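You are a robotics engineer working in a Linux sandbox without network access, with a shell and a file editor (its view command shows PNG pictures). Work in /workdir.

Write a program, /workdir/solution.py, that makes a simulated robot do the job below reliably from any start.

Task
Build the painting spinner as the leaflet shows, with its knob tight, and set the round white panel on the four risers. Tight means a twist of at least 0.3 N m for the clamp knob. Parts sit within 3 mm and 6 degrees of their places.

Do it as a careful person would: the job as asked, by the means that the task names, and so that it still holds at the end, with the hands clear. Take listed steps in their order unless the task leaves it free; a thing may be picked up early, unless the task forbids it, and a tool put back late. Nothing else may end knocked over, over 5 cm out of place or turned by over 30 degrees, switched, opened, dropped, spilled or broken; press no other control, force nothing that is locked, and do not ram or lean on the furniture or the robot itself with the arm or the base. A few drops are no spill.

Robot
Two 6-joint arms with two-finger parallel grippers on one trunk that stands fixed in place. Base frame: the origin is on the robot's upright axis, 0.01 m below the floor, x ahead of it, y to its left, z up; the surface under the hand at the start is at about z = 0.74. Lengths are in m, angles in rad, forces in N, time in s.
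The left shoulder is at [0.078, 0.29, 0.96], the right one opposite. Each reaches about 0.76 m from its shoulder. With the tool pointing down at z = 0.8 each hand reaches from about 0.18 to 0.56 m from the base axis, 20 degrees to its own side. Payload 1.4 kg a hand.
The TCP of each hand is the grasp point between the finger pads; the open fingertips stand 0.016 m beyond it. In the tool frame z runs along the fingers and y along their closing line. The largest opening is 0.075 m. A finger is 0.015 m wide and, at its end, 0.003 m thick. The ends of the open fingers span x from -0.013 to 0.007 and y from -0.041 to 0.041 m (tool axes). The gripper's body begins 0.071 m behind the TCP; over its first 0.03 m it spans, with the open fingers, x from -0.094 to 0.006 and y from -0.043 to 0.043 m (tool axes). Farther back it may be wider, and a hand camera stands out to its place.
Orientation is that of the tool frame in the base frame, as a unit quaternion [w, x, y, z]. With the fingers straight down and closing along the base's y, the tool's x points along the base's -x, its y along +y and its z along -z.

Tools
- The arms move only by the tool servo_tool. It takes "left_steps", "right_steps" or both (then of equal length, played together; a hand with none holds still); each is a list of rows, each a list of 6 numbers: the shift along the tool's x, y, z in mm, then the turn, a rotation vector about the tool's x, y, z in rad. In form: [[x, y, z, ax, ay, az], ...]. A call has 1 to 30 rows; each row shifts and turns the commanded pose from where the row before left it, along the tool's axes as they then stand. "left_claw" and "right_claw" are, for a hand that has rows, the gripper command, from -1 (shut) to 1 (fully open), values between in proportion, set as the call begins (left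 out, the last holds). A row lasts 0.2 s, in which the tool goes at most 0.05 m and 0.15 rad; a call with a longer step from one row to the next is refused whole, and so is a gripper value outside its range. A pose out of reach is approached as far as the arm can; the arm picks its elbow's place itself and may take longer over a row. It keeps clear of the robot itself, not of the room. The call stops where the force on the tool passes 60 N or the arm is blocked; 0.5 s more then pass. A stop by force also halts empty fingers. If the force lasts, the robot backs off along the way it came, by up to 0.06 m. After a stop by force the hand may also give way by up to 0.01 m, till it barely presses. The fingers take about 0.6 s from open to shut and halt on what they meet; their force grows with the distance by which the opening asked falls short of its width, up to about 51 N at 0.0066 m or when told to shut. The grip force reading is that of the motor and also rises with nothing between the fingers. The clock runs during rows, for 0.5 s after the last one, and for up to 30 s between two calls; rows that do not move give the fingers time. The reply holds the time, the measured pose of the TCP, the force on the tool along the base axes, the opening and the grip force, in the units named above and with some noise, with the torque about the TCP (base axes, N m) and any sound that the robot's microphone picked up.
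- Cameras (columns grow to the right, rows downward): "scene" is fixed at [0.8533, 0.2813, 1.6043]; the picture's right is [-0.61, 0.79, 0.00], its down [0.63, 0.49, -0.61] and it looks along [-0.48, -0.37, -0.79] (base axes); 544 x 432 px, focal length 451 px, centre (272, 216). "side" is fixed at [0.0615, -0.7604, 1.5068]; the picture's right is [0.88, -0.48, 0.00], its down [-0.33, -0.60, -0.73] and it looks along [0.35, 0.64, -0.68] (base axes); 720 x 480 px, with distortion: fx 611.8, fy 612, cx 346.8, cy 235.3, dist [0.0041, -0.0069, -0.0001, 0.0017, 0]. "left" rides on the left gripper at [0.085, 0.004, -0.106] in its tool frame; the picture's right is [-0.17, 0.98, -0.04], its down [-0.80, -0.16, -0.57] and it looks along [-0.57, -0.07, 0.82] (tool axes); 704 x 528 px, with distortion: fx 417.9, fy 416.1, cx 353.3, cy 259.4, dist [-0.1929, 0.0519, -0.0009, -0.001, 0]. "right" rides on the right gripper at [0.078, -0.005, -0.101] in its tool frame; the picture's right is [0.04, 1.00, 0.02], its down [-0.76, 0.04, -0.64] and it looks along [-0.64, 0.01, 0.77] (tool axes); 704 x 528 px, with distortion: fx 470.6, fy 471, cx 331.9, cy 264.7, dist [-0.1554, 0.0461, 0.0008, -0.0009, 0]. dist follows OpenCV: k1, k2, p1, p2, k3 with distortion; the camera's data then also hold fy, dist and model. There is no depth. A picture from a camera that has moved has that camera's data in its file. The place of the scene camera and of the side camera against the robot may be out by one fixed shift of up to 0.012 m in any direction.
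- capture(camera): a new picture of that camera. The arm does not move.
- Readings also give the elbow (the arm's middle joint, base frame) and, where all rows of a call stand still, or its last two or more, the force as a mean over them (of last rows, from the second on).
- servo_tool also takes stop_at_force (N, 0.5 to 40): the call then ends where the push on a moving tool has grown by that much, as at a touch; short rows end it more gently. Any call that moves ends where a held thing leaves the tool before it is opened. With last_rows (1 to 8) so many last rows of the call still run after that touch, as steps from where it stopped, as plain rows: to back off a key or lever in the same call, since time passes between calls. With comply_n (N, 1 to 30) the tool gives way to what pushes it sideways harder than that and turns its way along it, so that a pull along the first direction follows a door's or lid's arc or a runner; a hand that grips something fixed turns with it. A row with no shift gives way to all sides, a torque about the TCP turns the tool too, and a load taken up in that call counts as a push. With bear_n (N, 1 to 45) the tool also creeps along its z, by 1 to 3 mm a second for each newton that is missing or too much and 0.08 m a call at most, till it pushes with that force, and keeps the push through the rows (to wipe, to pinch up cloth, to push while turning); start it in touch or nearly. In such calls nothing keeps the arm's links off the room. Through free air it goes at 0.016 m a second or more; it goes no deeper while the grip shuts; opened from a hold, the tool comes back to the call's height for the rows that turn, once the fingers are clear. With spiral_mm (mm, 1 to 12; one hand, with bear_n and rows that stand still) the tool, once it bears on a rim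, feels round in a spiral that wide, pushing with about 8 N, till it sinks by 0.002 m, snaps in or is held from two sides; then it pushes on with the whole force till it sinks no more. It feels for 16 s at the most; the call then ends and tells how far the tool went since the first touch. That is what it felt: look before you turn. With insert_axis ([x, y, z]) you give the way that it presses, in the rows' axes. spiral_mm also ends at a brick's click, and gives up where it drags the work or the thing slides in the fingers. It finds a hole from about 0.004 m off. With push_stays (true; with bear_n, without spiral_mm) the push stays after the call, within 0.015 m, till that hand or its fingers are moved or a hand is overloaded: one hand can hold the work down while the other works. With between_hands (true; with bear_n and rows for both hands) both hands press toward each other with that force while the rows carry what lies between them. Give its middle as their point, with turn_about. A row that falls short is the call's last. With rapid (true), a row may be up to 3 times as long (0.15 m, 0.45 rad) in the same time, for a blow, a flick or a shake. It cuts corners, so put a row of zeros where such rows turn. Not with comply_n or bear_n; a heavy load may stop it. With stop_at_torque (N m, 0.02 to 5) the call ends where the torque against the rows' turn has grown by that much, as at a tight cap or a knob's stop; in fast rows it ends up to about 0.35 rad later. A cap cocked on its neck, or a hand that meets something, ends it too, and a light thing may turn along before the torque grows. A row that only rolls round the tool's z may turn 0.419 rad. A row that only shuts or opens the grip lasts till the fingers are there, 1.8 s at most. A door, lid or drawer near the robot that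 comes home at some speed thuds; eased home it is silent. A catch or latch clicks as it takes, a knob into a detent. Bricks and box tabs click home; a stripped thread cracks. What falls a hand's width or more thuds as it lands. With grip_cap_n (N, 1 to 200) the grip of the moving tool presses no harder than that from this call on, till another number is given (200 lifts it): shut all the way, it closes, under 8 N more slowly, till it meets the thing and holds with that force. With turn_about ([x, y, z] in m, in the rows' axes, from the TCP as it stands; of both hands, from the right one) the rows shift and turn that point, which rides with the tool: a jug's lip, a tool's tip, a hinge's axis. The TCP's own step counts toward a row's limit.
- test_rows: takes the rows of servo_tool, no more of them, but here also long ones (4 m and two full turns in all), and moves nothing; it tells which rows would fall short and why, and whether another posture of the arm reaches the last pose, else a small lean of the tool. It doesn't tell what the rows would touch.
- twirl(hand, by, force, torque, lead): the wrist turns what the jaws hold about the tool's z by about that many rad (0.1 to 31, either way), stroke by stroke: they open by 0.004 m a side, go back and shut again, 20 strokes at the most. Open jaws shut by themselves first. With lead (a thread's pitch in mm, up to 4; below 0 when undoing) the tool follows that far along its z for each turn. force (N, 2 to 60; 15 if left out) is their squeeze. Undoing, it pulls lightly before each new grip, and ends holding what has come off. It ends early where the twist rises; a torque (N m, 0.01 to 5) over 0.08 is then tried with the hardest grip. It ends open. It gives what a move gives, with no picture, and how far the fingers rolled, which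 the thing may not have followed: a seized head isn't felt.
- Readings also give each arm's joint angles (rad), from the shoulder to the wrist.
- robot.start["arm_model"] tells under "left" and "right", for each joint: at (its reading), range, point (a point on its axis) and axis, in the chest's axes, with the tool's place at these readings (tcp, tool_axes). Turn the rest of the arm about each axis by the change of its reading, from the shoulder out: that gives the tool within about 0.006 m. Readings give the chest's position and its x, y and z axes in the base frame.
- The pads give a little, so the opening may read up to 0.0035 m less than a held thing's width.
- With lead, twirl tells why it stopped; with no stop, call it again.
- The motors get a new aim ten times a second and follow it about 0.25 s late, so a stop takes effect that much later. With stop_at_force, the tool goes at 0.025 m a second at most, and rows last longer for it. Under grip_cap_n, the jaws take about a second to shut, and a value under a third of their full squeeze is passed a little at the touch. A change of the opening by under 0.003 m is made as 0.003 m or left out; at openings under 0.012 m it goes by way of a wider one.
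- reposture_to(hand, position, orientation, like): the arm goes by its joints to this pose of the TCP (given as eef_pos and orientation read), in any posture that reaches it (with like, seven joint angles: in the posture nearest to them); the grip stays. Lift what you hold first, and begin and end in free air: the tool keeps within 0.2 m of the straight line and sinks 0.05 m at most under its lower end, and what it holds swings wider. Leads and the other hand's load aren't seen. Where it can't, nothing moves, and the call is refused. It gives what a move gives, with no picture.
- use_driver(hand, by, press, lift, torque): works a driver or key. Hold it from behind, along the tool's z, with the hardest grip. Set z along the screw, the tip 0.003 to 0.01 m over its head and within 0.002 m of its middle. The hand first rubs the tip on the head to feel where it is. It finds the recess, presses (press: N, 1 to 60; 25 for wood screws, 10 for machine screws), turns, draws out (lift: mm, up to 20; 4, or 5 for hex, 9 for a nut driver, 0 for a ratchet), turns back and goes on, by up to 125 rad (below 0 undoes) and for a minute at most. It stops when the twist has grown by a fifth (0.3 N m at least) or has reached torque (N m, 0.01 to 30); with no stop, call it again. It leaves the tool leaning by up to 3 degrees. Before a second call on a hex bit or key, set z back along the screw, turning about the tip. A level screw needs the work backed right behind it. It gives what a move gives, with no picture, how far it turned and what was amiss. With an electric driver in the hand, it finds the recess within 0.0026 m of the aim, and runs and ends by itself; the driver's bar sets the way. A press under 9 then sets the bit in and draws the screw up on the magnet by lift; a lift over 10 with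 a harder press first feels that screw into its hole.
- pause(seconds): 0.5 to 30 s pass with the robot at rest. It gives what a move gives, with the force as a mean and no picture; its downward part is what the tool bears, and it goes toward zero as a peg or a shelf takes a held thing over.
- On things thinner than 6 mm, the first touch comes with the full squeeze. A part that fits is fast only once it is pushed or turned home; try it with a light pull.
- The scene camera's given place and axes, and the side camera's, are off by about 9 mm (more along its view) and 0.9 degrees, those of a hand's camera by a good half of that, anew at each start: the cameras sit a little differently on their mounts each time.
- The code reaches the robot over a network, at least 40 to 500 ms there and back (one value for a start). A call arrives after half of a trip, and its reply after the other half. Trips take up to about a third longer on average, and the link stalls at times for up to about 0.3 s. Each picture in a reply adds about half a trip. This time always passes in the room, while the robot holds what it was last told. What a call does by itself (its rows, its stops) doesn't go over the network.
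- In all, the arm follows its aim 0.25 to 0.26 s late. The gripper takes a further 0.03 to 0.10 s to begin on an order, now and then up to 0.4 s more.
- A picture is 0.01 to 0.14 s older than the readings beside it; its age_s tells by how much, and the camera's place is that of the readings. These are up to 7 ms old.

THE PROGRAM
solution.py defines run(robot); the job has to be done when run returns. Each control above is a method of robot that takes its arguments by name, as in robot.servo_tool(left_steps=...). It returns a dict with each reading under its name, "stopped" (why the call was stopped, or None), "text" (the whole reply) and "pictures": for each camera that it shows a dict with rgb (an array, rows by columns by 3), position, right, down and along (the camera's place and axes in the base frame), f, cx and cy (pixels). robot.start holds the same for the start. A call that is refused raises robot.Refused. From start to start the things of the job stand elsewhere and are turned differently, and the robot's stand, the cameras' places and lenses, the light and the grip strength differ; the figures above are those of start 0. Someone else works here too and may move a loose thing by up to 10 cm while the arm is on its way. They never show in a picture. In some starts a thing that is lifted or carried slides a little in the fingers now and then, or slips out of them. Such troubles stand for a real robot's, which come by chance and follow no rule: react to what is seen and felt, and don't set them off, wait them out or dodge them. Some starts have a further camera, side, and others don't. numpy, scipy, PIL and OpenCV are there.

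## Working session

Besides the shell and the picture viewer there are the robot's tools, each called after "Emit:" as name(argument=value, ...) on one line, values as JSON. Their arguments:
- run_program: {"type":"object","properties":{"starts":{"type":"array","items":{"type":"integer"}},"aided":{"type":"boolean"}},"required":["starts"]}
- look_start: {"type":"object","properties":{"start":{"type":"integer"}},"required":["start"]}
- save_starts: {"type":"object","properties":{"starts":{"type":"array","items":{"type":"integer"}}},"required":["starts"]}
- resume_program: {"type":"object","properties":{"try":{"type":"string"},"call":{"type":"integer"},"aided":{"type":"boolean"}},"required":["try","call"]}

Start 0 reads:
time_s: 0.0
left_eef_pos: [0.3007, 0.1454, 0.9745]
left_orientation: [0.001, 0.003, 1.0, 0.001]
left_ft_force: [-0.1, 0.7, -0.3]
left_moment: [-0.05, 0.02, -0.02]
left_width: 0.0749
left_grasp_force: 0.1
left_joint angles: [0.499, 0.197, 0.0, 1.63, 1.314, 1.573, 0.494]
left_elbow: [0.1228, 0.266, 1.2191]
right_eef_pos: [0.3166, -0.1081, 0.9747]
right_orientation: [0.002, -0.003, 1.0, -0.002]
right_ft_force: [0.6, -0.5, -1.2]
right_moment: [0.0, -0.03, 0.01]
right_width: 0.0749
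right_grasp_force: 0.1
right_joint angles: [0.571, 0.325, 0.0, 1.466, 1.349, 1.576, 0.565]
right_elbow: [0.148, -0.2439, 1.21]
chest position: [0.0, -0.0, 0.9601]
chest axes: [[1.0, -0.0001, 0.0], [0.0001, 1.0, 0.0], [0.0, 0.0, 1.0]]
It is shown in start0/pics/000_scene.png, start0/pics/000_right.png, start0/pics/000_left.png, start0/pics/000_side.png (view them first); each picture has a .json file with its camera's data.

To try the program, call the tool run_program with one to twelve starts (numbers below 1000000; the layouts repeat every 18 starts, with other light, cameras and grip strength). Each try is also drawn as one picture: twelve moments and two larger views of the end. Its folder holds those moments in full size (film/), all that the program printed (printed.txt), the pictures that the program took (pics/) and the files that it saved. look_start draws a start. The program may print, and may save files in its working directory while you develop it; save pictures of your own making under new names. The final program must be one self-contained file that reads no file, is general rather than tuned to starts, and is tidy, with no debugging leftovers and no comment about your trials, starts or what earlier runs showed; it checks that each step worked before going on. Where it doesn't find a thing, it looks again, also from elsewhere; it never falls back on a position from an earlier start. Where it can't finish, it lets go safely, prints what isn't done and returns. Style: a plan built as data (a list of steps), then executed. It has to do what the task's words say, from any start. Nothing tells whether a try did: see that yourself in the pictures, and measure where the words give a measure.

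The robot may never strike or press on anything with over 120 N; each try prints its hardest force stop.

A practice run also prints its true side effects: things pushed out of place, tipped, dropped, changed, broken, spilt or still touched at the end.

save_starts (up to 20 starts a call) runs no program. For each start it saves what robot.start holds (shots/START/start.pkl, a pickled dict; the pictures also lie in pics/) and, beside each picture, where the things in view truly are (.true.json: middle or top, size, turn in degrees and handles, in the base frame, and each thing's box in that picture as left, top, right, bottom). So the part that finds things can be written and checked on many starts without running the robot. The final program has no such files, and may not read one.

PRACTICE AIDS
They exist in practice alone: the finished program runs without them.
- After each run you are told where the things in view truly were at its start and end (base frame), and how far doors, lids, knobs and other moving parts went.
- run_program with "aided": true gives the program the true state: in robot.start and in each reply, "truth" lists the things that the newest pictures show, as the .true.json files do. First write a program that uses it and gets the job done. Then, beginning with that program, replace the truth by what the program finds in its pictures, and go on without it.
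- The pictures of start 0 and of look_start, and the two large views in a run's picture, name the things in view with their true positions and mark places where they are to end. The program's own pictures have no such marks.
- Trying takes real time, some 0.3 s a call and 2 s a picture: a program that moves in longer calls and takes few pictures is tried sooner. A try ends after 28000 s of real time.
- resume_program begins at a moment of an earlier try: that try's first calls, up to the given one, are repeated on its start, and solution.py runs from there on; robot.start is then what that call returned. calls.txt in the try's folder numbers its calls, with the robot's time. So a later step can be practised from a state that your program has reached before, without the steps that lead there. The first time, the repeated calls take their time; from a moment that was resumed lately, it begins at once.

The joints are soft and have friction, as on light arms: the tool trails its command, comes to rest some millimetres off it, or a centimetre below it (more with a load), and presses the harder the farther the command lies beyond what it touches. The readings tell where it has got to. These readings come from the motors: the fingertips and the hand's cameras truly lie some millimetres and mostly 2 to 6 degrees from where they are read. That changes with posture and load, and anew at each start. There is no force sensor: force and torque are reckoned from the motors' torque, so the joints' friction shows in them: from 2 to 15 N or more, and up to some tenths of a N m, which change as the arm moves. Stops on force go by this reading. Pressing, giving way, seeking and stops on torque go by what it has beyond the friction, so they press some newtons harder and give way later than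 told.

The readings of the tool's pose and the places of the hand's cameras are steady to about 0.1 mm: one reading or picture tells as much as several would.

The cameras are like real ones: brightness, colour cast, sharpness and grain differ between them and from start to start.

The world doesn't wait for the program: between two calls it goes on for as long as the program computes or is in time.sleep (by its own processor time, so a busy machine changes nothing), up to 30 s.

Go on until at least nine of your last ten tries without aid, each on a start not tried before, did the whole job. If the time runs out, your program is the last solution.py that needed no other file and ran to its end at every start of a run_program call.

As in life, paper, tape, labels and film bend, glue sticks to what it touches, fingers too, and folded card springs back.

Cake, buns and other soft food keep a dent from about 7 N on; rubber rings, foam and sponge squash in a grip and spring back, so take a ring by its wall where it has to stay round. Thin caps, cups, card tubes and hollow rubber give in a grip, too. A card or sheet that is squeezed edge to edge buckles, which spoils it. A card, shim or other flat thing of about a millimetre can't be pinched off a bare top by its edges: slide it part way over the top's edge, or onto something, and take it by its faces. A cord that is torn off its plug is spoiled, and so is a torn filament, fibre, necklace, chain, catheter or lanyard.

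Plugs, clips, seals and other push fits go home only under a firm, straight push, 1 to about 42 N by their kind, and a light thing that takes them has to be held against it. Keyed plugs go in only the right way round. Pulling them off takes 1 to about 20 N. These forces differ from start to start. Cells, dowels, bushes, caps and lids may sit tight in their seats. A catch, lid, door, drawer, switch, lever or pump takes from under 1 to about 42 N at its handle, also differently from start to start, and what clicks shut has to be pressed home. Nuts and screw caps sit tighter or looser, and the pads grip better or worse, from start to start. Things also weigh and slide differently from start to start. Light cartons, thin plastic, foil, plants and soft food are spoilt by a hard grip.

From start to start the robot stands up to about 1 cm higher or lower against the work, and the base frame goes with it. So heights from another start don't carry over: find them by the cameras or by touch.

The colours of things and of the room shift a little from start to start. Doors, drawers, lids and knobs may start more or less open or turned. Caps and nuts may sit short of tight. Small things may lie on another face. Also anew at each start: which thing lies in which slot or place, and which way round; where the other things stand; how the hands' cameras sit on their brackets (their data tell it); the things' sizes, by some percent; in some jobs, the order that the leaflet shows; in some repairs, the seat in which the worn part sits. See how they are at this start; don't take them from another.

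```bash
cd /workdir; ls -laR . | head -50; for f in start0/pics/*.json; do echo $f; cat $f; echo; done; nproc; free -g; python3 -c "import cv2, scipy, numpy; print(cv2.__version__, scipy.__version__, numpy.__version__)"
```

```text
.:
total 16
drwxr-xr-x  4 agent agent 4096 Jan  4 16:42 .
drwxr-xr-x 22 root  root  4096 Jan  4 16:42 ..
drwxr-xr-x  2 agent agent 4096 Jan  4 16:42 pics
drwxr-xr-x  3 agent agent 4096 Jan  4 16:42 start0

./pics:
total 8
drwxr-xr-x 2 agent agent 4096 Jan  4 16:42 .
drwxr-xr-x 4 agent agent 4096 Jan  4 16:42 ..

./start0:
total 12
drwxr-xr-x 3 agent agent 4096 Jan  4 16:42 .
drwxr-xr-x 4 agent agent 4096 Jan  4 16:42 ..
drwxr-xr-x 2 agent agent 4096 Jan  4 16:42 pics

./start0/pics:
total 1860
drwxr-xr-x 2 agent agent   4096 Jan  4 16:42 .
drwxr-xr-x 3 agent agent   4096 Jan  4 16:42 ..
-rw-r--r-- 1 agent agent    277 Jan  1  1970 000_left.json
-rw-r--r-- 1 agent agent 536528 Jan  1  1970 000_left.png
-rw-r--r-- 1 agent agent    279 Jan  1  1970 000_right.json
-rw-r--r-- 1 agent agent 424359 Jan  1  1970 000_right.png
-rw-r--r-- 1 agent agent    198 Jan  1  1970 000_scene.json
-rw-r--r-- 1 agent agent 359657 Jan  1  1970 000_scene.png
-rw-r--r-- 1 agent agent    277 Jan  1  1970 000_side.json
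-rw-r--r-- 1 agent agent 553010 Jan  1  1970 000_side.png
start0/pics/000_left.json
{"position": [0.2149, 0.1503, 1.0803], "right": [0.1783, 0.9832, 0.0399], "down": [0.8031, -0.1689, 0.5714], "along": [0.5686, -0.0699, -0.8197], "f": 417.9, "cx": 353.3, "cy": 259.4, "fy": 416.1, "dist": [-0.1929, 0.0519, -0.0009, -0.001, 0], "model": "radial", "age_s": 0.03}
start0/pics/000_right.json
{"position": [0.2391, -0.1133, 1.0753], "right": [-0.0399, 0.9989, -0.0251], "down": [0.7629, 0.0466, 0.6448], "along": [0.6453, 0.0066, -0.7639], "f": 470.6, "cx": 331.9, "cy": 264.7, "fy": 471.0, "dist": [-0.1554, 0.0461, 0.0008, -0.0009, 0], "model": "radial", "age_s": 0.024}
start0/pics/000_scene.json
{"position": [0.8533, 0.2813, 1.6043], "right": [-0.6104, 0.7921, 0.0], "down": [0.6294, 0.4851, -0.6071], "along": [-0.4809, -0.3706, -0.7946], "f": 451.2, "cx": 272.0, "cy": 216.0, "age_s": 0.049}
start0/pics/000_side.json
{"position": [0.0615, -0.7604, 1.5068], "right": [0.8797, -0.4755, 0.0], "down": [-0.325, -0.6011, -0.7301], "along": [0.3472, 0.6423, -0.6833], "f": 611.8, "cx": 346.8, "cy": 235.3, "fy": 612.0, "dist": [0.0041, -0.0069, -0.0001, 0.0017, 0], "model": "radial", "age_s": 0.024}
2
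               total        used        free      shared  buff/cache   available
Mem:               3           0           3           0           0           3
Swap:              0           0           0
4.12.0 1.16.1 2.3.5
```

View /workdir/start0/pics/000_scene.png

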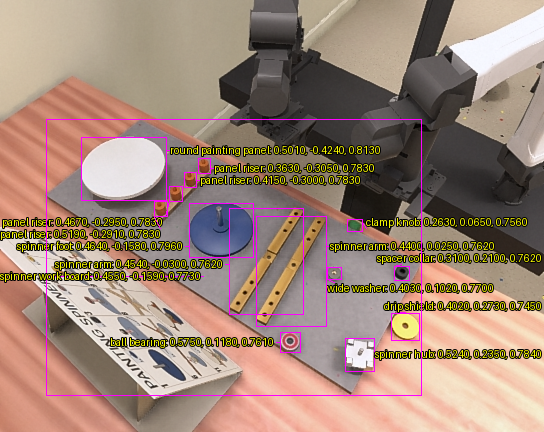

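View /workdir/start0/pics/000_right.png

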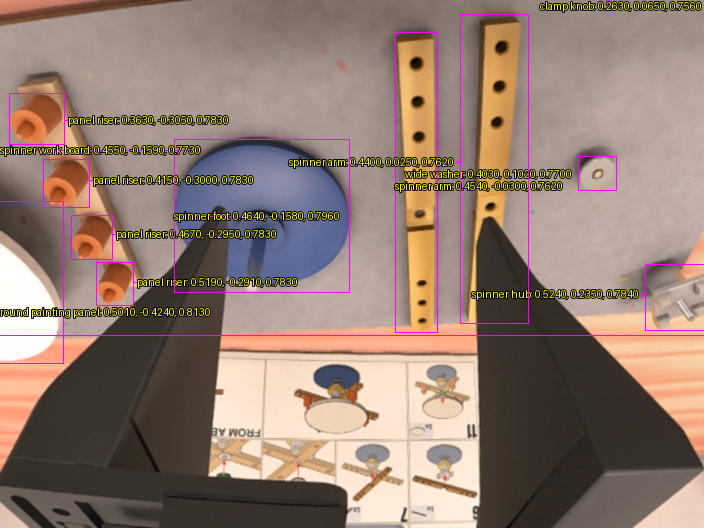

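View /workdir/start0/pics/000_left.png

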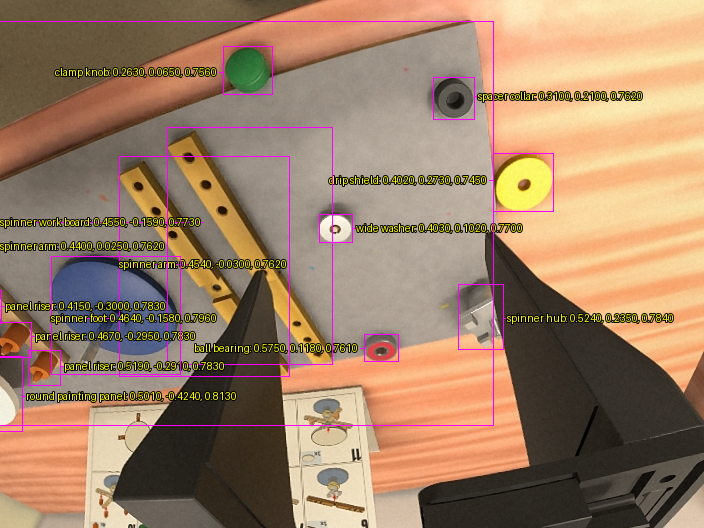

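View /workdir/start0/pics/000_side.png

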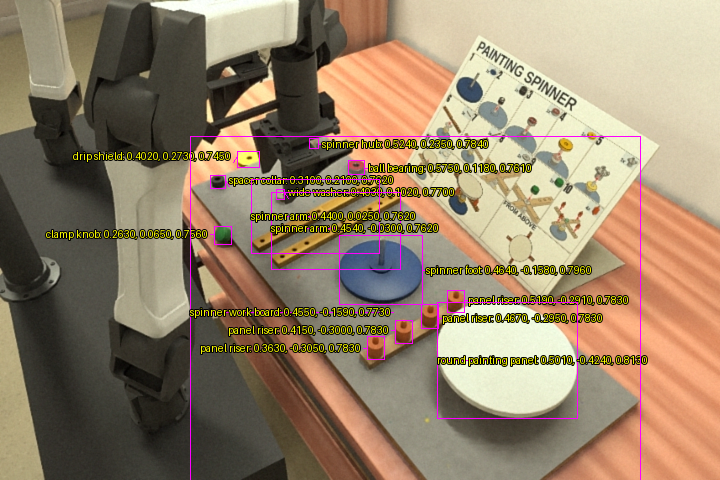

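Emit:
save_starts(starts=[0,1,2,3,4,5,6,7,8,9,10,11,12,13,14,15,16,17])

```text
shots/0: start.pkl, pics/000_scene.true.json, pics/000_right.true.json, pics/000_left.true.json, pics/000_side.true.json
shots/1: start.pkl, pics/000_scene.true.json, pics/000_right.true.json, pics/000_left.true.json, pics/000_side.true.json
shots/2: start.pkl, pics/000_scene.true.json, pics/000_right.true.json, pics/000_left.true.json, pics/000_side.true.json
shots/3: start.pkl, pics/000_scene.true.json, pics/000_right.true.json, pics/000_left.true.json, pics/000_side.true.json
shots/4: start.pkl, pics/000_scene.true.json, pics/000_right.true.json, pics/000_left.true.json, pics/000_side.true.json
shots/5: start.pkl, pics/000_scene.true.json, pics/000_right.true.json, pics/000_left.true.json, pics/000_side.true.json
shots/6: start.pkl, pics/000_scene.true.json, pics/000_right.true.json, pics/000_left.true.json, pics/000_side.true.json
start 7: the simulator could not run this start; take another
shots/8: start.pkl, pics/000_scene.true.json, pics/000_right.true.json, pics/000_left.true.json, pics/000_side.true.json
shots/9: start.pkl, pics/000_scene.true.json, pics/000_right.true.json, pics/000_left.true.json, pics/000_side.true.json
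shots/10: start.pkl, pics/000_scene.true.json, pics/000_right.true.json, pics/000_left.true.json, pics/000_side.true.json
shots/11: start.pkl, pics/000_scene.true.json, pics/000_right.true.json, pics/000_left.true.json, pics/000_side.true.json
shots/12: start.pkl, pics/000_scene.true.json, pics/000_right.true.json, pics/000_left.true.json, pics/000_side.true.json
shots/13: start.pkl, pics/000_scene.true.json, pics/000_right.true.json, pics/000_left.true.json, pics/000_side.true.json
shots/14: start.pkl, pics/000_scene.true.json, pics/000_right.true.json, pics/000_left.true.json, pics/000_side.true.json
shots/15: start.pkl, pics/000_scene.true.json, pics/000_right.true.json, pics/000_left.true.json, pics/000_side.true.json
shots/16: start.pkl, pics/000_scene.true.json, pics/000_right.true.json, pics/000_left.true.json, pics/000_side.true.json
shots/17: start.pkl, pics/000_scene.true.json, pics/000_right.true.json, pics/000_left.true.json, pics/000_side.true.json
```

```bash
cd /workdir; ls -la shots/0 shots/0/pics; cat shots/0/pics/000_scene.true.json; python3 -c "
import pickle
d=pickle.load(open('shots/0/start.pkl','rb'))
for k,v in d.items():
    if k=='pictures':
        for c,p in v.items(): print(c,{a:(b.shape if hasattr(b,'shape') and a=='rgb' else b) for a,b in p.items()})
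    else: print(k,':',v)
"
```

```text
shots/0:
total 3900
drwxr-xr-x  3 agent agent    4096 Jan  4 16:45 .
drwxr-xr-x 19 agent agent    4096 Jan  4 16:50 ..
drwxr-xr-x  2 agent agent    4096 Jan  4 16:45 pics
-rw-r--r--  1 agent agent 3977472 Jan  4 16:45 start.pkl

shots/0/pics:
total 1876
drwxr-xr-x 2 agent agent   4096 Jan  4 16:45 .
drwxr-xr-x 3 agent agent   4096 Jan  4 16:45 ..
-rw-r--r-- 1 agent agent    277 Jan  1  1970 000_left.json
-rw-r--r-- 1 agent agent 542262 Jan  1  1970 000_left.png
-rw-r--r-- 1 agent agent   2604 Jan  1  1970 000_left.true.json
-rw-r--r-- 1 agent agent    279 Jan  1  1970 000_right.json
-rw-r--r-- 1 agent agent 421955 Jan  1  1970 000_right.png
-rw-r--r-- 1 agent agent   2546 Jan  1  1970 000_right.true.json
-rw-r--r-- 1 agent agent    198 Jan  1  1970 000_scene.json
-rw-r--r-- 1 agent agent 352024 Jan  1  1970 000_scene.png
-rw-r--r-- 1 agent agent   2643 Jan  1  1970 000_scene.true.json
-rw-r--r-- 1 agent agent    277 Jan  1  1970 000_side.json
-rw-r--r-- 1 agent agent 556868 Jan  1  1970 000_side.png
-rw-r--r-- 1 agent agent   2645 Jan  1  1970 000_side.true.json
{"time_s": 0.0, "things": [{"name": "spacer collar", "centre": [0.31, 0.21, 0.762], "size": [0.026, 0.026, 0.015], "yaw": -139.0, "tilt": 0, "foot_top_z": [0.755, 0.77], "box": [394, 266, 409, 280]}, {"name": "ball bearing", "centre": [0.575, 0.118, 0.761], "size": [0.036, 0.036, 0.011], "yaw": -116.0, "tilt": 0, "foot_top_z": [0.755, 0.766], "box": [280, 332, 300, 352]}, {"name": "drip shield", "centre": [0.402, 0.273, 0.745], "size": [0.053, 0.053, 0.009], "yaw": -113.0, "tilt": 0, "foot_top_z": [0.74, 0.749], "box": [391, 313, 419, 340]}, {"name": "spinner hub", "centre": [0.524, 0.235, 0.784], "size": [0.049, 0.049, 0.059], "yaw": -151.0, "tilt": 0, "foot_top_z": [0.755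, 0.813], "box": [345, 338, 374, 371]}, {"name": "wide washer", "centre": [0.403, 0.102, 0.77], "size": [0.028, 0.028, 0.003], "yaw": -97.0, "tilt": 0, "foot_top_z": [0.768, 0.771], "box": [327, 267, 341, 279]}, {"name": "spinner arm", "centre": [0.454, -0.03, 0.762], "size": [0.283, 0.023, 0.013], "yaw": -170.0, "tilt": 0, "foot_top_z": [0.755, 0.768], "box": [229, 208, 303, 314]}, {"name": "spinner arm", "centre": [0.44, 0.025, 0.762], "size": [0.283, 0.023, 0.013], "yaw": -170.0, "tilt": 180, "foot_top_z": [0.755, 0.768], "box": [256, 216, 326, 326]}, {"name": "panel riser", "centre": [0.363, -0.305, 0.783], "size": [0.025, 0.025, 0.048], "yaw": -17.0, "tilt": 0, "foot_top_z": [0.759, 0.807], "box": [198, 158, 210, 173]}, {"name": "panel riser", "centre": [0.415, -0.3, 0.783], "size": [0.025, 0.025, 0.048], "yaw": 21.0, "tilt": 0, "foot_top_z": [0.759, 0.807], "box": [184, 172, 196, 187]}, {"name": "panel riser", "centre": [0.467, -0.295, 0.783], "size": [0.025, 0.025, 0.048], "yaw": 154.0, "tilt": 0, "foot_top_z": [0.759, 0.807], "box": [169, 186, 182, 201]}, {"name": "panel riser", "centre": [0.519, -0.291, 0.783], "size": [0.025, 0.025, 0.048], "yaw": -67.0, "tilt": 0, "foot_top_z": [0.759, 0.807], "box": [154, 201, 167, 216]}, {"name": "round painting panel", "centre": [0.501, -0.424, 0.813], "size": [0.189, 0.189, 0.011], "yaw": -15.0, "tilt": 0, "foot_top_z": [0.807, 0.818], "box": [81, 137, 166, 200]}, {"name": "clamp knob", "centre": [0.263, 0.065, 0.756], "size": [0.03, 0.03, 0.016], "yaw": 131.0, "tilt": 44, "foot_top_z": [0.735, 0.777], "box": [347, 219, 362, 231]}, {"name": "spinner foot", "centre": [0.464, -0.158, 0.796], "size": [0.142, 0.142, 0.083], "yaw": -85.0, "tilt": 0, "foot_top_z": [0.755, 0.838], "box": [189, 203, 253, 257]}, {"name": "spinner work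 board", "centre": [0.455, -0.159, 0.773], "size": [0.813, 0.321, 0.067], "yaw": -85.0, "tilt": 0, "foot_top_z": [0.74, 0.807], "box": [46, 119, 421, 395]}]}stopped : None
text : time_s: 0.0
left_eef_pos: [0.3007, 0.1454, 0.9745]
left_orientation: [0.001, 0.003, 1.0, 0.001]
left_ft_force: [-0.1, 0.7, -0.3]
left_moment: [-0.05, 0.02, -0.02]
left_width: 0.0749
left_grasp_force: 0.1
left_joint angles: [0.499, 0.197, 0.0, 1.63, 1.314, 1.573, 0.494]
left_elbow: [0.1228, 0.266, 1.2191]
right_eef_pos: [0.3166, -0.1081, 0.9747]
right_orientation: [0.002, -0.003, 1.0, -0.002]
right_ft_force: [0.6, -0.5, -1.2]
right_moment: [0.0, -0.03, 0.01]
right_width: 0.0749
right_grasp_force: 0.1
right_joint angles: [0.571, 0.325, 0.0, 1.466, 1.349, 1.576, 0.565]
right_elbow: [0.148, -0.2439, 1.21]
chest position: [0.0, -0.0, 0.9601]
chest axes: [[1.0, -0.0001, 0.0], [0.0001, 1.0, 0.0], [0.0, 0.0, 1.0]]
time_s : 0.0
left_eef_pos : [0.3007, 0.1454, 0.9745]
left_orientation : [0.001, 0.003, 1.0, 0.001]
left_ft_force : [-0.1, 0.7, -0.3]
left_moment : [-0.05, 0.02, -0.02]
left_width : 0.0749
left_grasp_force : 0.1
left_joint angles : [0.499, 0.197, 0.0, 1.63, 1.314, 1.573, 0.494]
left_elbow : [0.1228, 0.266, 1.2191]
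right_eef_pos : [0.3166, -0.1081, 0.9747]
right_orientation : [0.002, -0.003, 1.0, -0.002]
right_ft_force : [0.6, -0.5, -1.2]
right_moment : [0.0, -0.03, 0.01]
right_width : 0.0749
right_grasp_force : 0.1
right_joint angles : [0.571, 0.325, 0.0, 1.466, 1.349, 1.576, 0.565]
right_elbow : [0.148, -0.2439, 1.21]
chest position : [0.0, -0.0, 0.9601]
chest axes : [[1.0, -0.0001, 0.0], [0.0001, 1.0, 0.0], [0.0, 0.0, 1.0]]
scene {'position': array([0.8533, 0.2813, 1.6043]), 'right': array([-0.6104,  0.7921,  0.    ]), 'down': array([ 0.6294,  0.4851, -0.6071]), 'along': array([-0.4809, -0.3706, -0.7946]), 'f': 451.2, 'cx': 272.0, 'cy': 216.0, 'age_s': 0.049, 'rgb': (432, 544, 3)}
right {'position': array([ 0.2391, -0.1133,  1.0753]), 'right': array([-0.0399,  0.9989, -0.0251]), 'down': array([0.7629, 0.0466, 0.6448]), 'along': array([ 0.6453,  0.0066, -0.7639]), 'f': 470.6, 'cx': 331.9, 'cy': 264.7, 'fy': 471.0, 'dist': array([-0.1554,  0.0461,  0.0008, -0.0009,  0.    ]), 'model': 'radial', 'age_s': 0.024, 'rgb': (528, 704, 3)}
left {'position': array([0.2149, 0.1503, 1.0803]), 'right': array([0.1783, 0.9832, 0.0399]), 'down': array([ 0.8031, -0.1689,  0.5714]), 'along': array([ 0.5686, -0.0699, -0.8197]), 'f': 417.9, 'cx': 353.3, 'cy': 259.4, 'fy': 416.1, 'dist': array([-0.1929,  0.0519, -0.0009, -0.001 ,  0.    ]), 'model': 'radial', 'age_s': 0.03, 'rgb': (528, 704, 3)}
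side {'position': array([ 0.0615, -0.7604,  1.5068]), 'right': array([ 0.8797, -0.4755,  0.    ]), 'down': array([-0.325 , -0.6011, -0.7301]), 'along': array([ 0.3472,  0.6423, -0.6833]), 'f': 611.8, 'cx': 346.8, 'cy': 235.3, 'fy': 612.0, 'dist': array([ 0.0041, -0.0069, -0.0001,  0.0017,  0.    ]), 'model': 'radial', 'age_s': 0.024, 'rgb': (480, 720, 3)}
arm_model : {'left': {'at': [0.49847, 0.19687, 0.0, 1.62996, 1.31388, 1.57324, 0.4934], 'range': [[-2.58309, 3.01942], [-1.53589, 2.05949], [0.0, 0.0], [0.03491, 3.05433], [-1.53589, 1.53589], [0.03491, 3.10669], [-2.05949, 2.05949]], 'point': [[0.06, 0.3, -0.0409], [0.0776, 0.2904, 0.0], [0.0776, 0.2904, 0.0], [0.1229, 0.2657, 0.2589], [0.3444, 0.1451, 0.2549], [0.3792, 0.1262, 0.1809], [0.3446, 0.1452, 0.1456]], 'axis': [[0.0, 0.0, -1.0], [0.4781, 0.8783, 0.0], [0.0, 0.0, 0.0], [0.4781, 0.8783, 0.0], [0.4781, 0.8783, 0.0], [0.8783, -0.4781, 0.0008], [-0.0019, -0.0018, 1.0]], 'slides': [False, False, False, False, False, False, False], 'tcp': [0.3008, 0.1457, 0.0145], 'tool_axes': [[-1.0, 0.0052, -0.0019], [0.0052, 1.0, 0.0018], [0.0019, 0.0018, -1.0]]}, 'right': {'at': [0.57055, 0.3255, 0.0, 1.4659, 1.34966, 1.57516, 0.56584], 'range': [[-2.58309, 3.01942], [-1.53589, 2.05949], [0.0, 0.0], [0.03491, 3.05433], [-1.53589, 1.53589], [0.03491, 3.10669], [-2.05949, 2.05949]], 'point': [[0.06, -0.3, -0.0409], [0.0768, -0.2892, 0.0], [0.0768, -0.2892, 0.0], [0.1479, -0.2436, 0.2501], [0.3601, -0.1074, 0.2551], [0.3934, -0.086, 0.1811], [0.3602, -0.1075, 0.1458]], 'axis': [[0.0, 0.0, 1.0], [-0.5401, 0.8416, 0.0], [0.0, 0.0, 0.0], [-0.5401, 0.8416, 0.0], [-0.5401, 0.8416, 0.0], [-0.8416, -0.5401, -0.0004], [0.0027, -0.0035, -1.0]], 'slides': [False, False, False, False, False, False, False], 'tcp': [0.3166, -0.1082, 0.0146], 'tool_axes':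 [[-1.0, -0.0048, -0.0027], [-0.0048, 1.0, -0.0035], [0.0027, -0.0035, -1.0]]}}
```

```bash
cd /workdir; cat > tt.py <<'E'
import json,glob,os,sys
for s in sorted(int(x) for x in os.listdir('shots')):
    if len(sys.argv)>1 and str(s) not in sys.argv[1:]: continue
    th={}
    for f in glob.glob(f'shots/{s}/pics/*.true.json'):
        for t in json.load(open(f))['things']:
            th[(t['name'],tuple(t['centre']))]=t
    print('==',s, [os.path.basename(f)[4:-4] for f in glob.glob(f'shots/{s}/pics/*.png')])
    for k in sorted(th):
        t=th[k]; print('  %-22s'%t['name'],t['centre'],t['size'],t['yaw'],t['tilt'],t['foot_top_z'], {a:b for a,b in t.items() if a not in('name','centre','size','yaw','tilt','foot_top_z','box')} or '')
E
python3 tt.py 1 2 3 4 5
python3 -c "
from PIL import Image
import os
ss=sorted(int(x) for x in os.listdir('shots'))
for n,cam in enumerate(['scene']):
  for part in range(2):
    W=Image.new('RGB',(544*3,432*3))
    for i,s in enumerate(ss[part*9:part*9+9]):
        W.paste(Image.open(f'shots/{s}/pics/000_{cam}.png').resize((544,432)),(544*(i%3),432*(i//3)))
    W.save(f'/tmp/{cam}{part}.png')
"
```

```text
== 1 ['scene', 'left', 'right', 'side']
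  ball bearing           [0.317, 0.153, 0.744] [0.035, 0.035, 0.011] 172.0 0 [0.738, 0.749] 
  clamp knob             [0.531, -0.016, 0.746] [0.03, 0.03, 0.016] -22.0 0 [0.738, 0.754] 
  drip shield            [0.559, 0.177, 0.74] [0.052, 0.052, 0.009] 90.0 28 [0.723, 0.756] 
  panel riser            [0.294, -0.223, 0.766] [0.024, 0.024, 0.048] 52.0 0 [0.742, 0.79] 
  panel riser            [0.345, -0.222, 0.766] [0.024, 0.024, 0.048] 19.0 0 [0.742, 0.79] 
  panel riser            [0.397, -0.222, 0.766] [0.024, 0.024, 0.048] -8.0 0 [0.742, 0.79] 
  panel riser            [0.448, -0.221, 0.766] [0.024, 0.024, 0.048] -28.0 0 [0.742, 0.79] 
  round painting panel   [0.405, -0.394, 0.795] [0.186, 0.186, 0.011] -130.0 0 [0.79, 0.801] 
  spacer collar          [0.539, 0.316, 0.746] [0.026, 0.026, 0.015] 87.0 0 [0.738, 0.753] 
  spinner arm            [0.404, 0.044, 0.745] [0.28, 0.022, 0.013] 174.0 0 [0.738, 0.751] 
  spinner arm            [0.407, 0.094, 0.745] [0.28, 0.022, 0.013] 180.0 180 [0.738, 0.751] 
  spinner foot           [0.405, -0.086, 0.779] [0.14, 0.14, 0.082] -89.0 0 [0.738, 0.82] 
  spinner hub            [0.436, 0.311, 0.767] [0.049, 0.049, 0.058] 13.0 0 [0.738, 0.796] 
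  spinner leaflet        [0.688, -0.107, 0.857] [0.423, 0.194, 0.267] -90.0 0 [0.723, 0.991] 
  spinner work board     [0.395, -0.086, 0.756] [0.803, 0.318, 0.066] -89.0 0 [0.723, 0.79] 
  wide washer            [0.365, 0.175, 0.753] [0.028, 0.028, 0.003] 89.0 0 [0.751, 0.754] 
== 2 ['scene', 'left', 'right', 'side']
  ball bearing           [0.346, 0.183, 0.76] [0.037, 0.037, 0.012] -62.0 0 [0.754, 0.765] 
  clamp knob             [0.334, -0.125, 0.746] [0.031, 0.031, 0.017] 71.0 0 [0.738, 0.755] 
  drip shield            [0.62, 0.257, 0.759] [0.055, 0.055, 0.01] 168.0 0 [0.754, 0.763] 
  panel riser            [0.413, -0.283, 0.783] [0.025, 0.025, 0.05] 58.0 0 [0.758, 0.807] 
  panel riser            [0.467, -0.281, 0.783] [0.025, 0.025, 0.05] -175.0 0 [0.758, 0.807] 
  panel riser            [0.52, -0.28, 0.783] [0.025, 0.025, 0.05] 61.0 0 [0.758, 0.807] 
  panel riser            [0.574, -0.278, 0.783] [0.025, 0.025, 0.05] -140.0 0 [0.758, 0.807] 
  round painting panel   [0.52, -0.451, 0.813] [0.195, 0.195, 0.012] -126.0 0 [0.807, 0.819] 
  spacer collar          [0.655, 0.125, 0.762] [0.027, 0.027, 0.016] 162.0 0 [0.754, 0.769] 
  spinner arm            [0.521, 0.077, 0.761] [0.293, 0.023, 0.014] -176.0 180 [0.754, 0.767] 
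  spinner arm            [0.523, -0.001, 0.761] [0.293, 0.023, 0.014] -165.0 0 [0.754, 0.767] 
  spinner foot           [0.526, -0.138, 0.797] [0.146, 0.146, 0.086] -88.0 0 [0.754, 0.84] 
  spinner hub            [0.495, 0.262, 0.784] [0.051, 0.051, 0.061] -108.0 0 [0.754, 0.814] 
  spinner work board     [0.516, -0.138, 0.773] [0.84, 0.332, 0.069] -88.0 0 [0.738, 0.807] 
  wide washer            [0.477, 0.134, 0.769] [0.029, 0.029, 0.003] 72.0 0 [0.767, 0.77] 
== 3 ['scene', 'left', 'right', 'side']
  ball bearing           [0.232, 0.018, 0.752] [0.036, 0.036, 0.011] -166.0 0 [0.747, 0.758] 
  clamp knob             [0.411, 0.232, 0.755] [0.031, 0.031, 0.016] 47.0 0 [0.747, 0.763] 
  drip shield            [0.557, 0.297, 0.746] [0.054, 0.054, 0.01] 142.0 23 [0.727, 0.765] 
  panel riser            [0.278, -0.177, 0.775] [0.025, 0.025, 0.049] -54.0 0 [0.75, 0.799] 
  panel riser            [0.331, -0.177, 0.775] [0.025, 0.025, 0.049] -81.0 0 [0.75, 0.799] 
  panel riser            [0.383, -0.176, 0.775] [0.025, 0.025, 0.049] -95.0 0 [0.75, 0.799] 
  panel riser            [0.436, -0.176, 0.775] [0.025, 0.025, 0.049] 41.0 0 [0.75, 0.799] 
  round painting panel   [0.402, -0.345, 0.805] [0.191, 0.191, 0.011] 72.0 0 [0.799, 0.811] 
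  spacer collar          [0.203, 0.268, 0.739] [0.027, 0.027, 0.015] -157.0 0 [0.731, 0.747] 
  spinner arm            [0.381, 0.158, 0.753] [0.287, 0.023, 0.013] -180.0 180 [0.747, 0.76] 
  spinner arm            [0.382, 0.117, 0.753] [0.287, 0.023, 0.013] -178.0 0 [0.747, 0.76] 
  spinner foot           [0.392, -0.038, 0.789] [0.143, 0.143, 0.084] -90.0 0 [0.747, 0.831] 
  spinner hub            [0.501, 0.225, 0.776] [0.05, 0.05, 0.059] -131.0 0 [0.747, 0.806] 
  spinner leaflet        [0.683, -0.027, 0.869] [0.435, 0.199, 0.275] -86.0 0 [0.731, 1.006] 
  spinner work board     [0.382, -0.038, 0.765] [0.823, 0.325, 0.068] -90.0 0 [0.731, 0.799] 
  wide washer            [0.352, 0.23, 0.761] [0.029, 0.029, 0.003] -89.0 0 [0.76, 0.763] 
== 4 ['scene', 'left', 'right', 'side']
  ball bearing           [0.546, 0.163, 0.742] [0.037, 0.037, 0.012] 19.0 0 [0.736, 0.747] 
  clamp knob             [0.705, 0.191, 0.728] [0.031, 0.031, 0.017] -146.0 0 [0.72, 0.737] 
  drip shield            [0.508, 0.282, 0.741] [0.055, 0.055, 0.01] 157.0 0 [0.736, 0.746] 
  panel riser            [0.406, -0.224, 0.765] [0.025, 0.025, 0.05] 45.0 0 [0.74, 0.789] 
  panel riser            [0.46, -0.224, 0.765] [0.025, 0.025, 0.05] 54.0 0 [0.74, 0.789] 
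  panel riser            [0.514, -0.225, 0.765] [0.025, 0.025, 0.05] -102.0 0 [0.74, 0.789] 
  panel riser            [0.567, -0.226, 0.765] [0.025, 0.025, 0.05] 2.0 0 [0.74, 0.789] 
  round painting panel   [0.543, -0.363, 0.795] [0.195, 0.195, 0.012] -65.0 0 [0.789, 0.801] 
  spacer collar          [0.616, 0.225, 0.744] [0.027, 0.027, 0.016] -126.0 0 [0.736, 0.751] 
  spinner arm            [0.507, 0.113, 0.743] [0.293, 0.023, 0.014] -172.0 180 [0.736, 0.749] 
  spinner arm            [0.524, 0.045, 0.743] [0.293, 0.023, 0.014] 175.0 0 [0.736, 0.749] 
  spinner foot           [0.525, -0.084, 0.779] [0.146, 0.146, 0.086] -91.0 0 [0.736, 0.822] 
  spinner hub            [0.584, 0.303, 0.766] [0.051, 0.051, 0.06] 95.0 0 [0.736, 0.796] 
  spinner work board     [0.515, -0.084, 0.755] [0.839, 0.332, 0.069] -91.0 0 [0.72, 0.789] 
  wide washer            [0.49, 0.189, 0.751] [0.029, 0.029, 0.003] 93.0 0 [0.749, 0.752] 
== 5 ['scene', 'left', 'right', 'side']
  ball bearing           [0.38, 0.211, 0.749] [0.035, 0.035, 0.011] 68.0 0 [0.743, 0.754] 
  clamp knob             [0.345, 0.314, 0.751] [0.03, 0.03, 0.016] 49.0 0 [0.743, 0.759] 
  drip shield            [0.544, 0.27, 0.748] [0.052, 0.052, 0.009] -97.0 0 [0.743, 0.752] 
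  panel riser            [0.45, -0.193, 0.77] [0.024, 0.024, 0.047] -160.0 0 [0.747, 0.794] 
  panel riser            [0.5, -0.187, 0.77] [0.024, 0.024, 0.047] 103.0 0 [0.747, 0.794] 
  panel riser            [0.551, -0.181, 0.77] [0.024, 0.024, 0.047] 129.0 0 [0.747, 0.794] 
  panel riser            [0.602, -0.175, 0.77] [0.024, 0.024, 0.047] -155.0 0 [0.747, 0.794] 
  round painting panel   [0.581, -0.343, 0.8] [0.186, 0.186, 0.011] 48.0 0 [0.794, 0.805] 
  spacer collar          [0.431, 0.258, 0.75] [0.026, 0.026, 0.015] -60.0 0 [0.743, 0.758] 
  spinner arm            [0.496, 0.138, 0.75] [0.279, 0.022, 0.013] -164.0 180 [0.743, 0.756] 
  spinner arm            [0.498, 0.065, 0.75] [0.279, 0.022, 0.013] -174.0 0 [0.743, 0.756] 
  spinner foot           [0.545, -0.046, 0.784] [0.14, 0.14, 0.082] -83.0 0 [0.743, 0.825] 
  spinner hub            [0.494, 0.374, 0.757] [0.048, 0.048, 0.058] 86.0 0 [0.728, 0.786] 
  wide washer            [0.479, 0.209, 0.757] [0.028, 0.028, 0.003] 104.0 0 [0.756, 0.759] 
```

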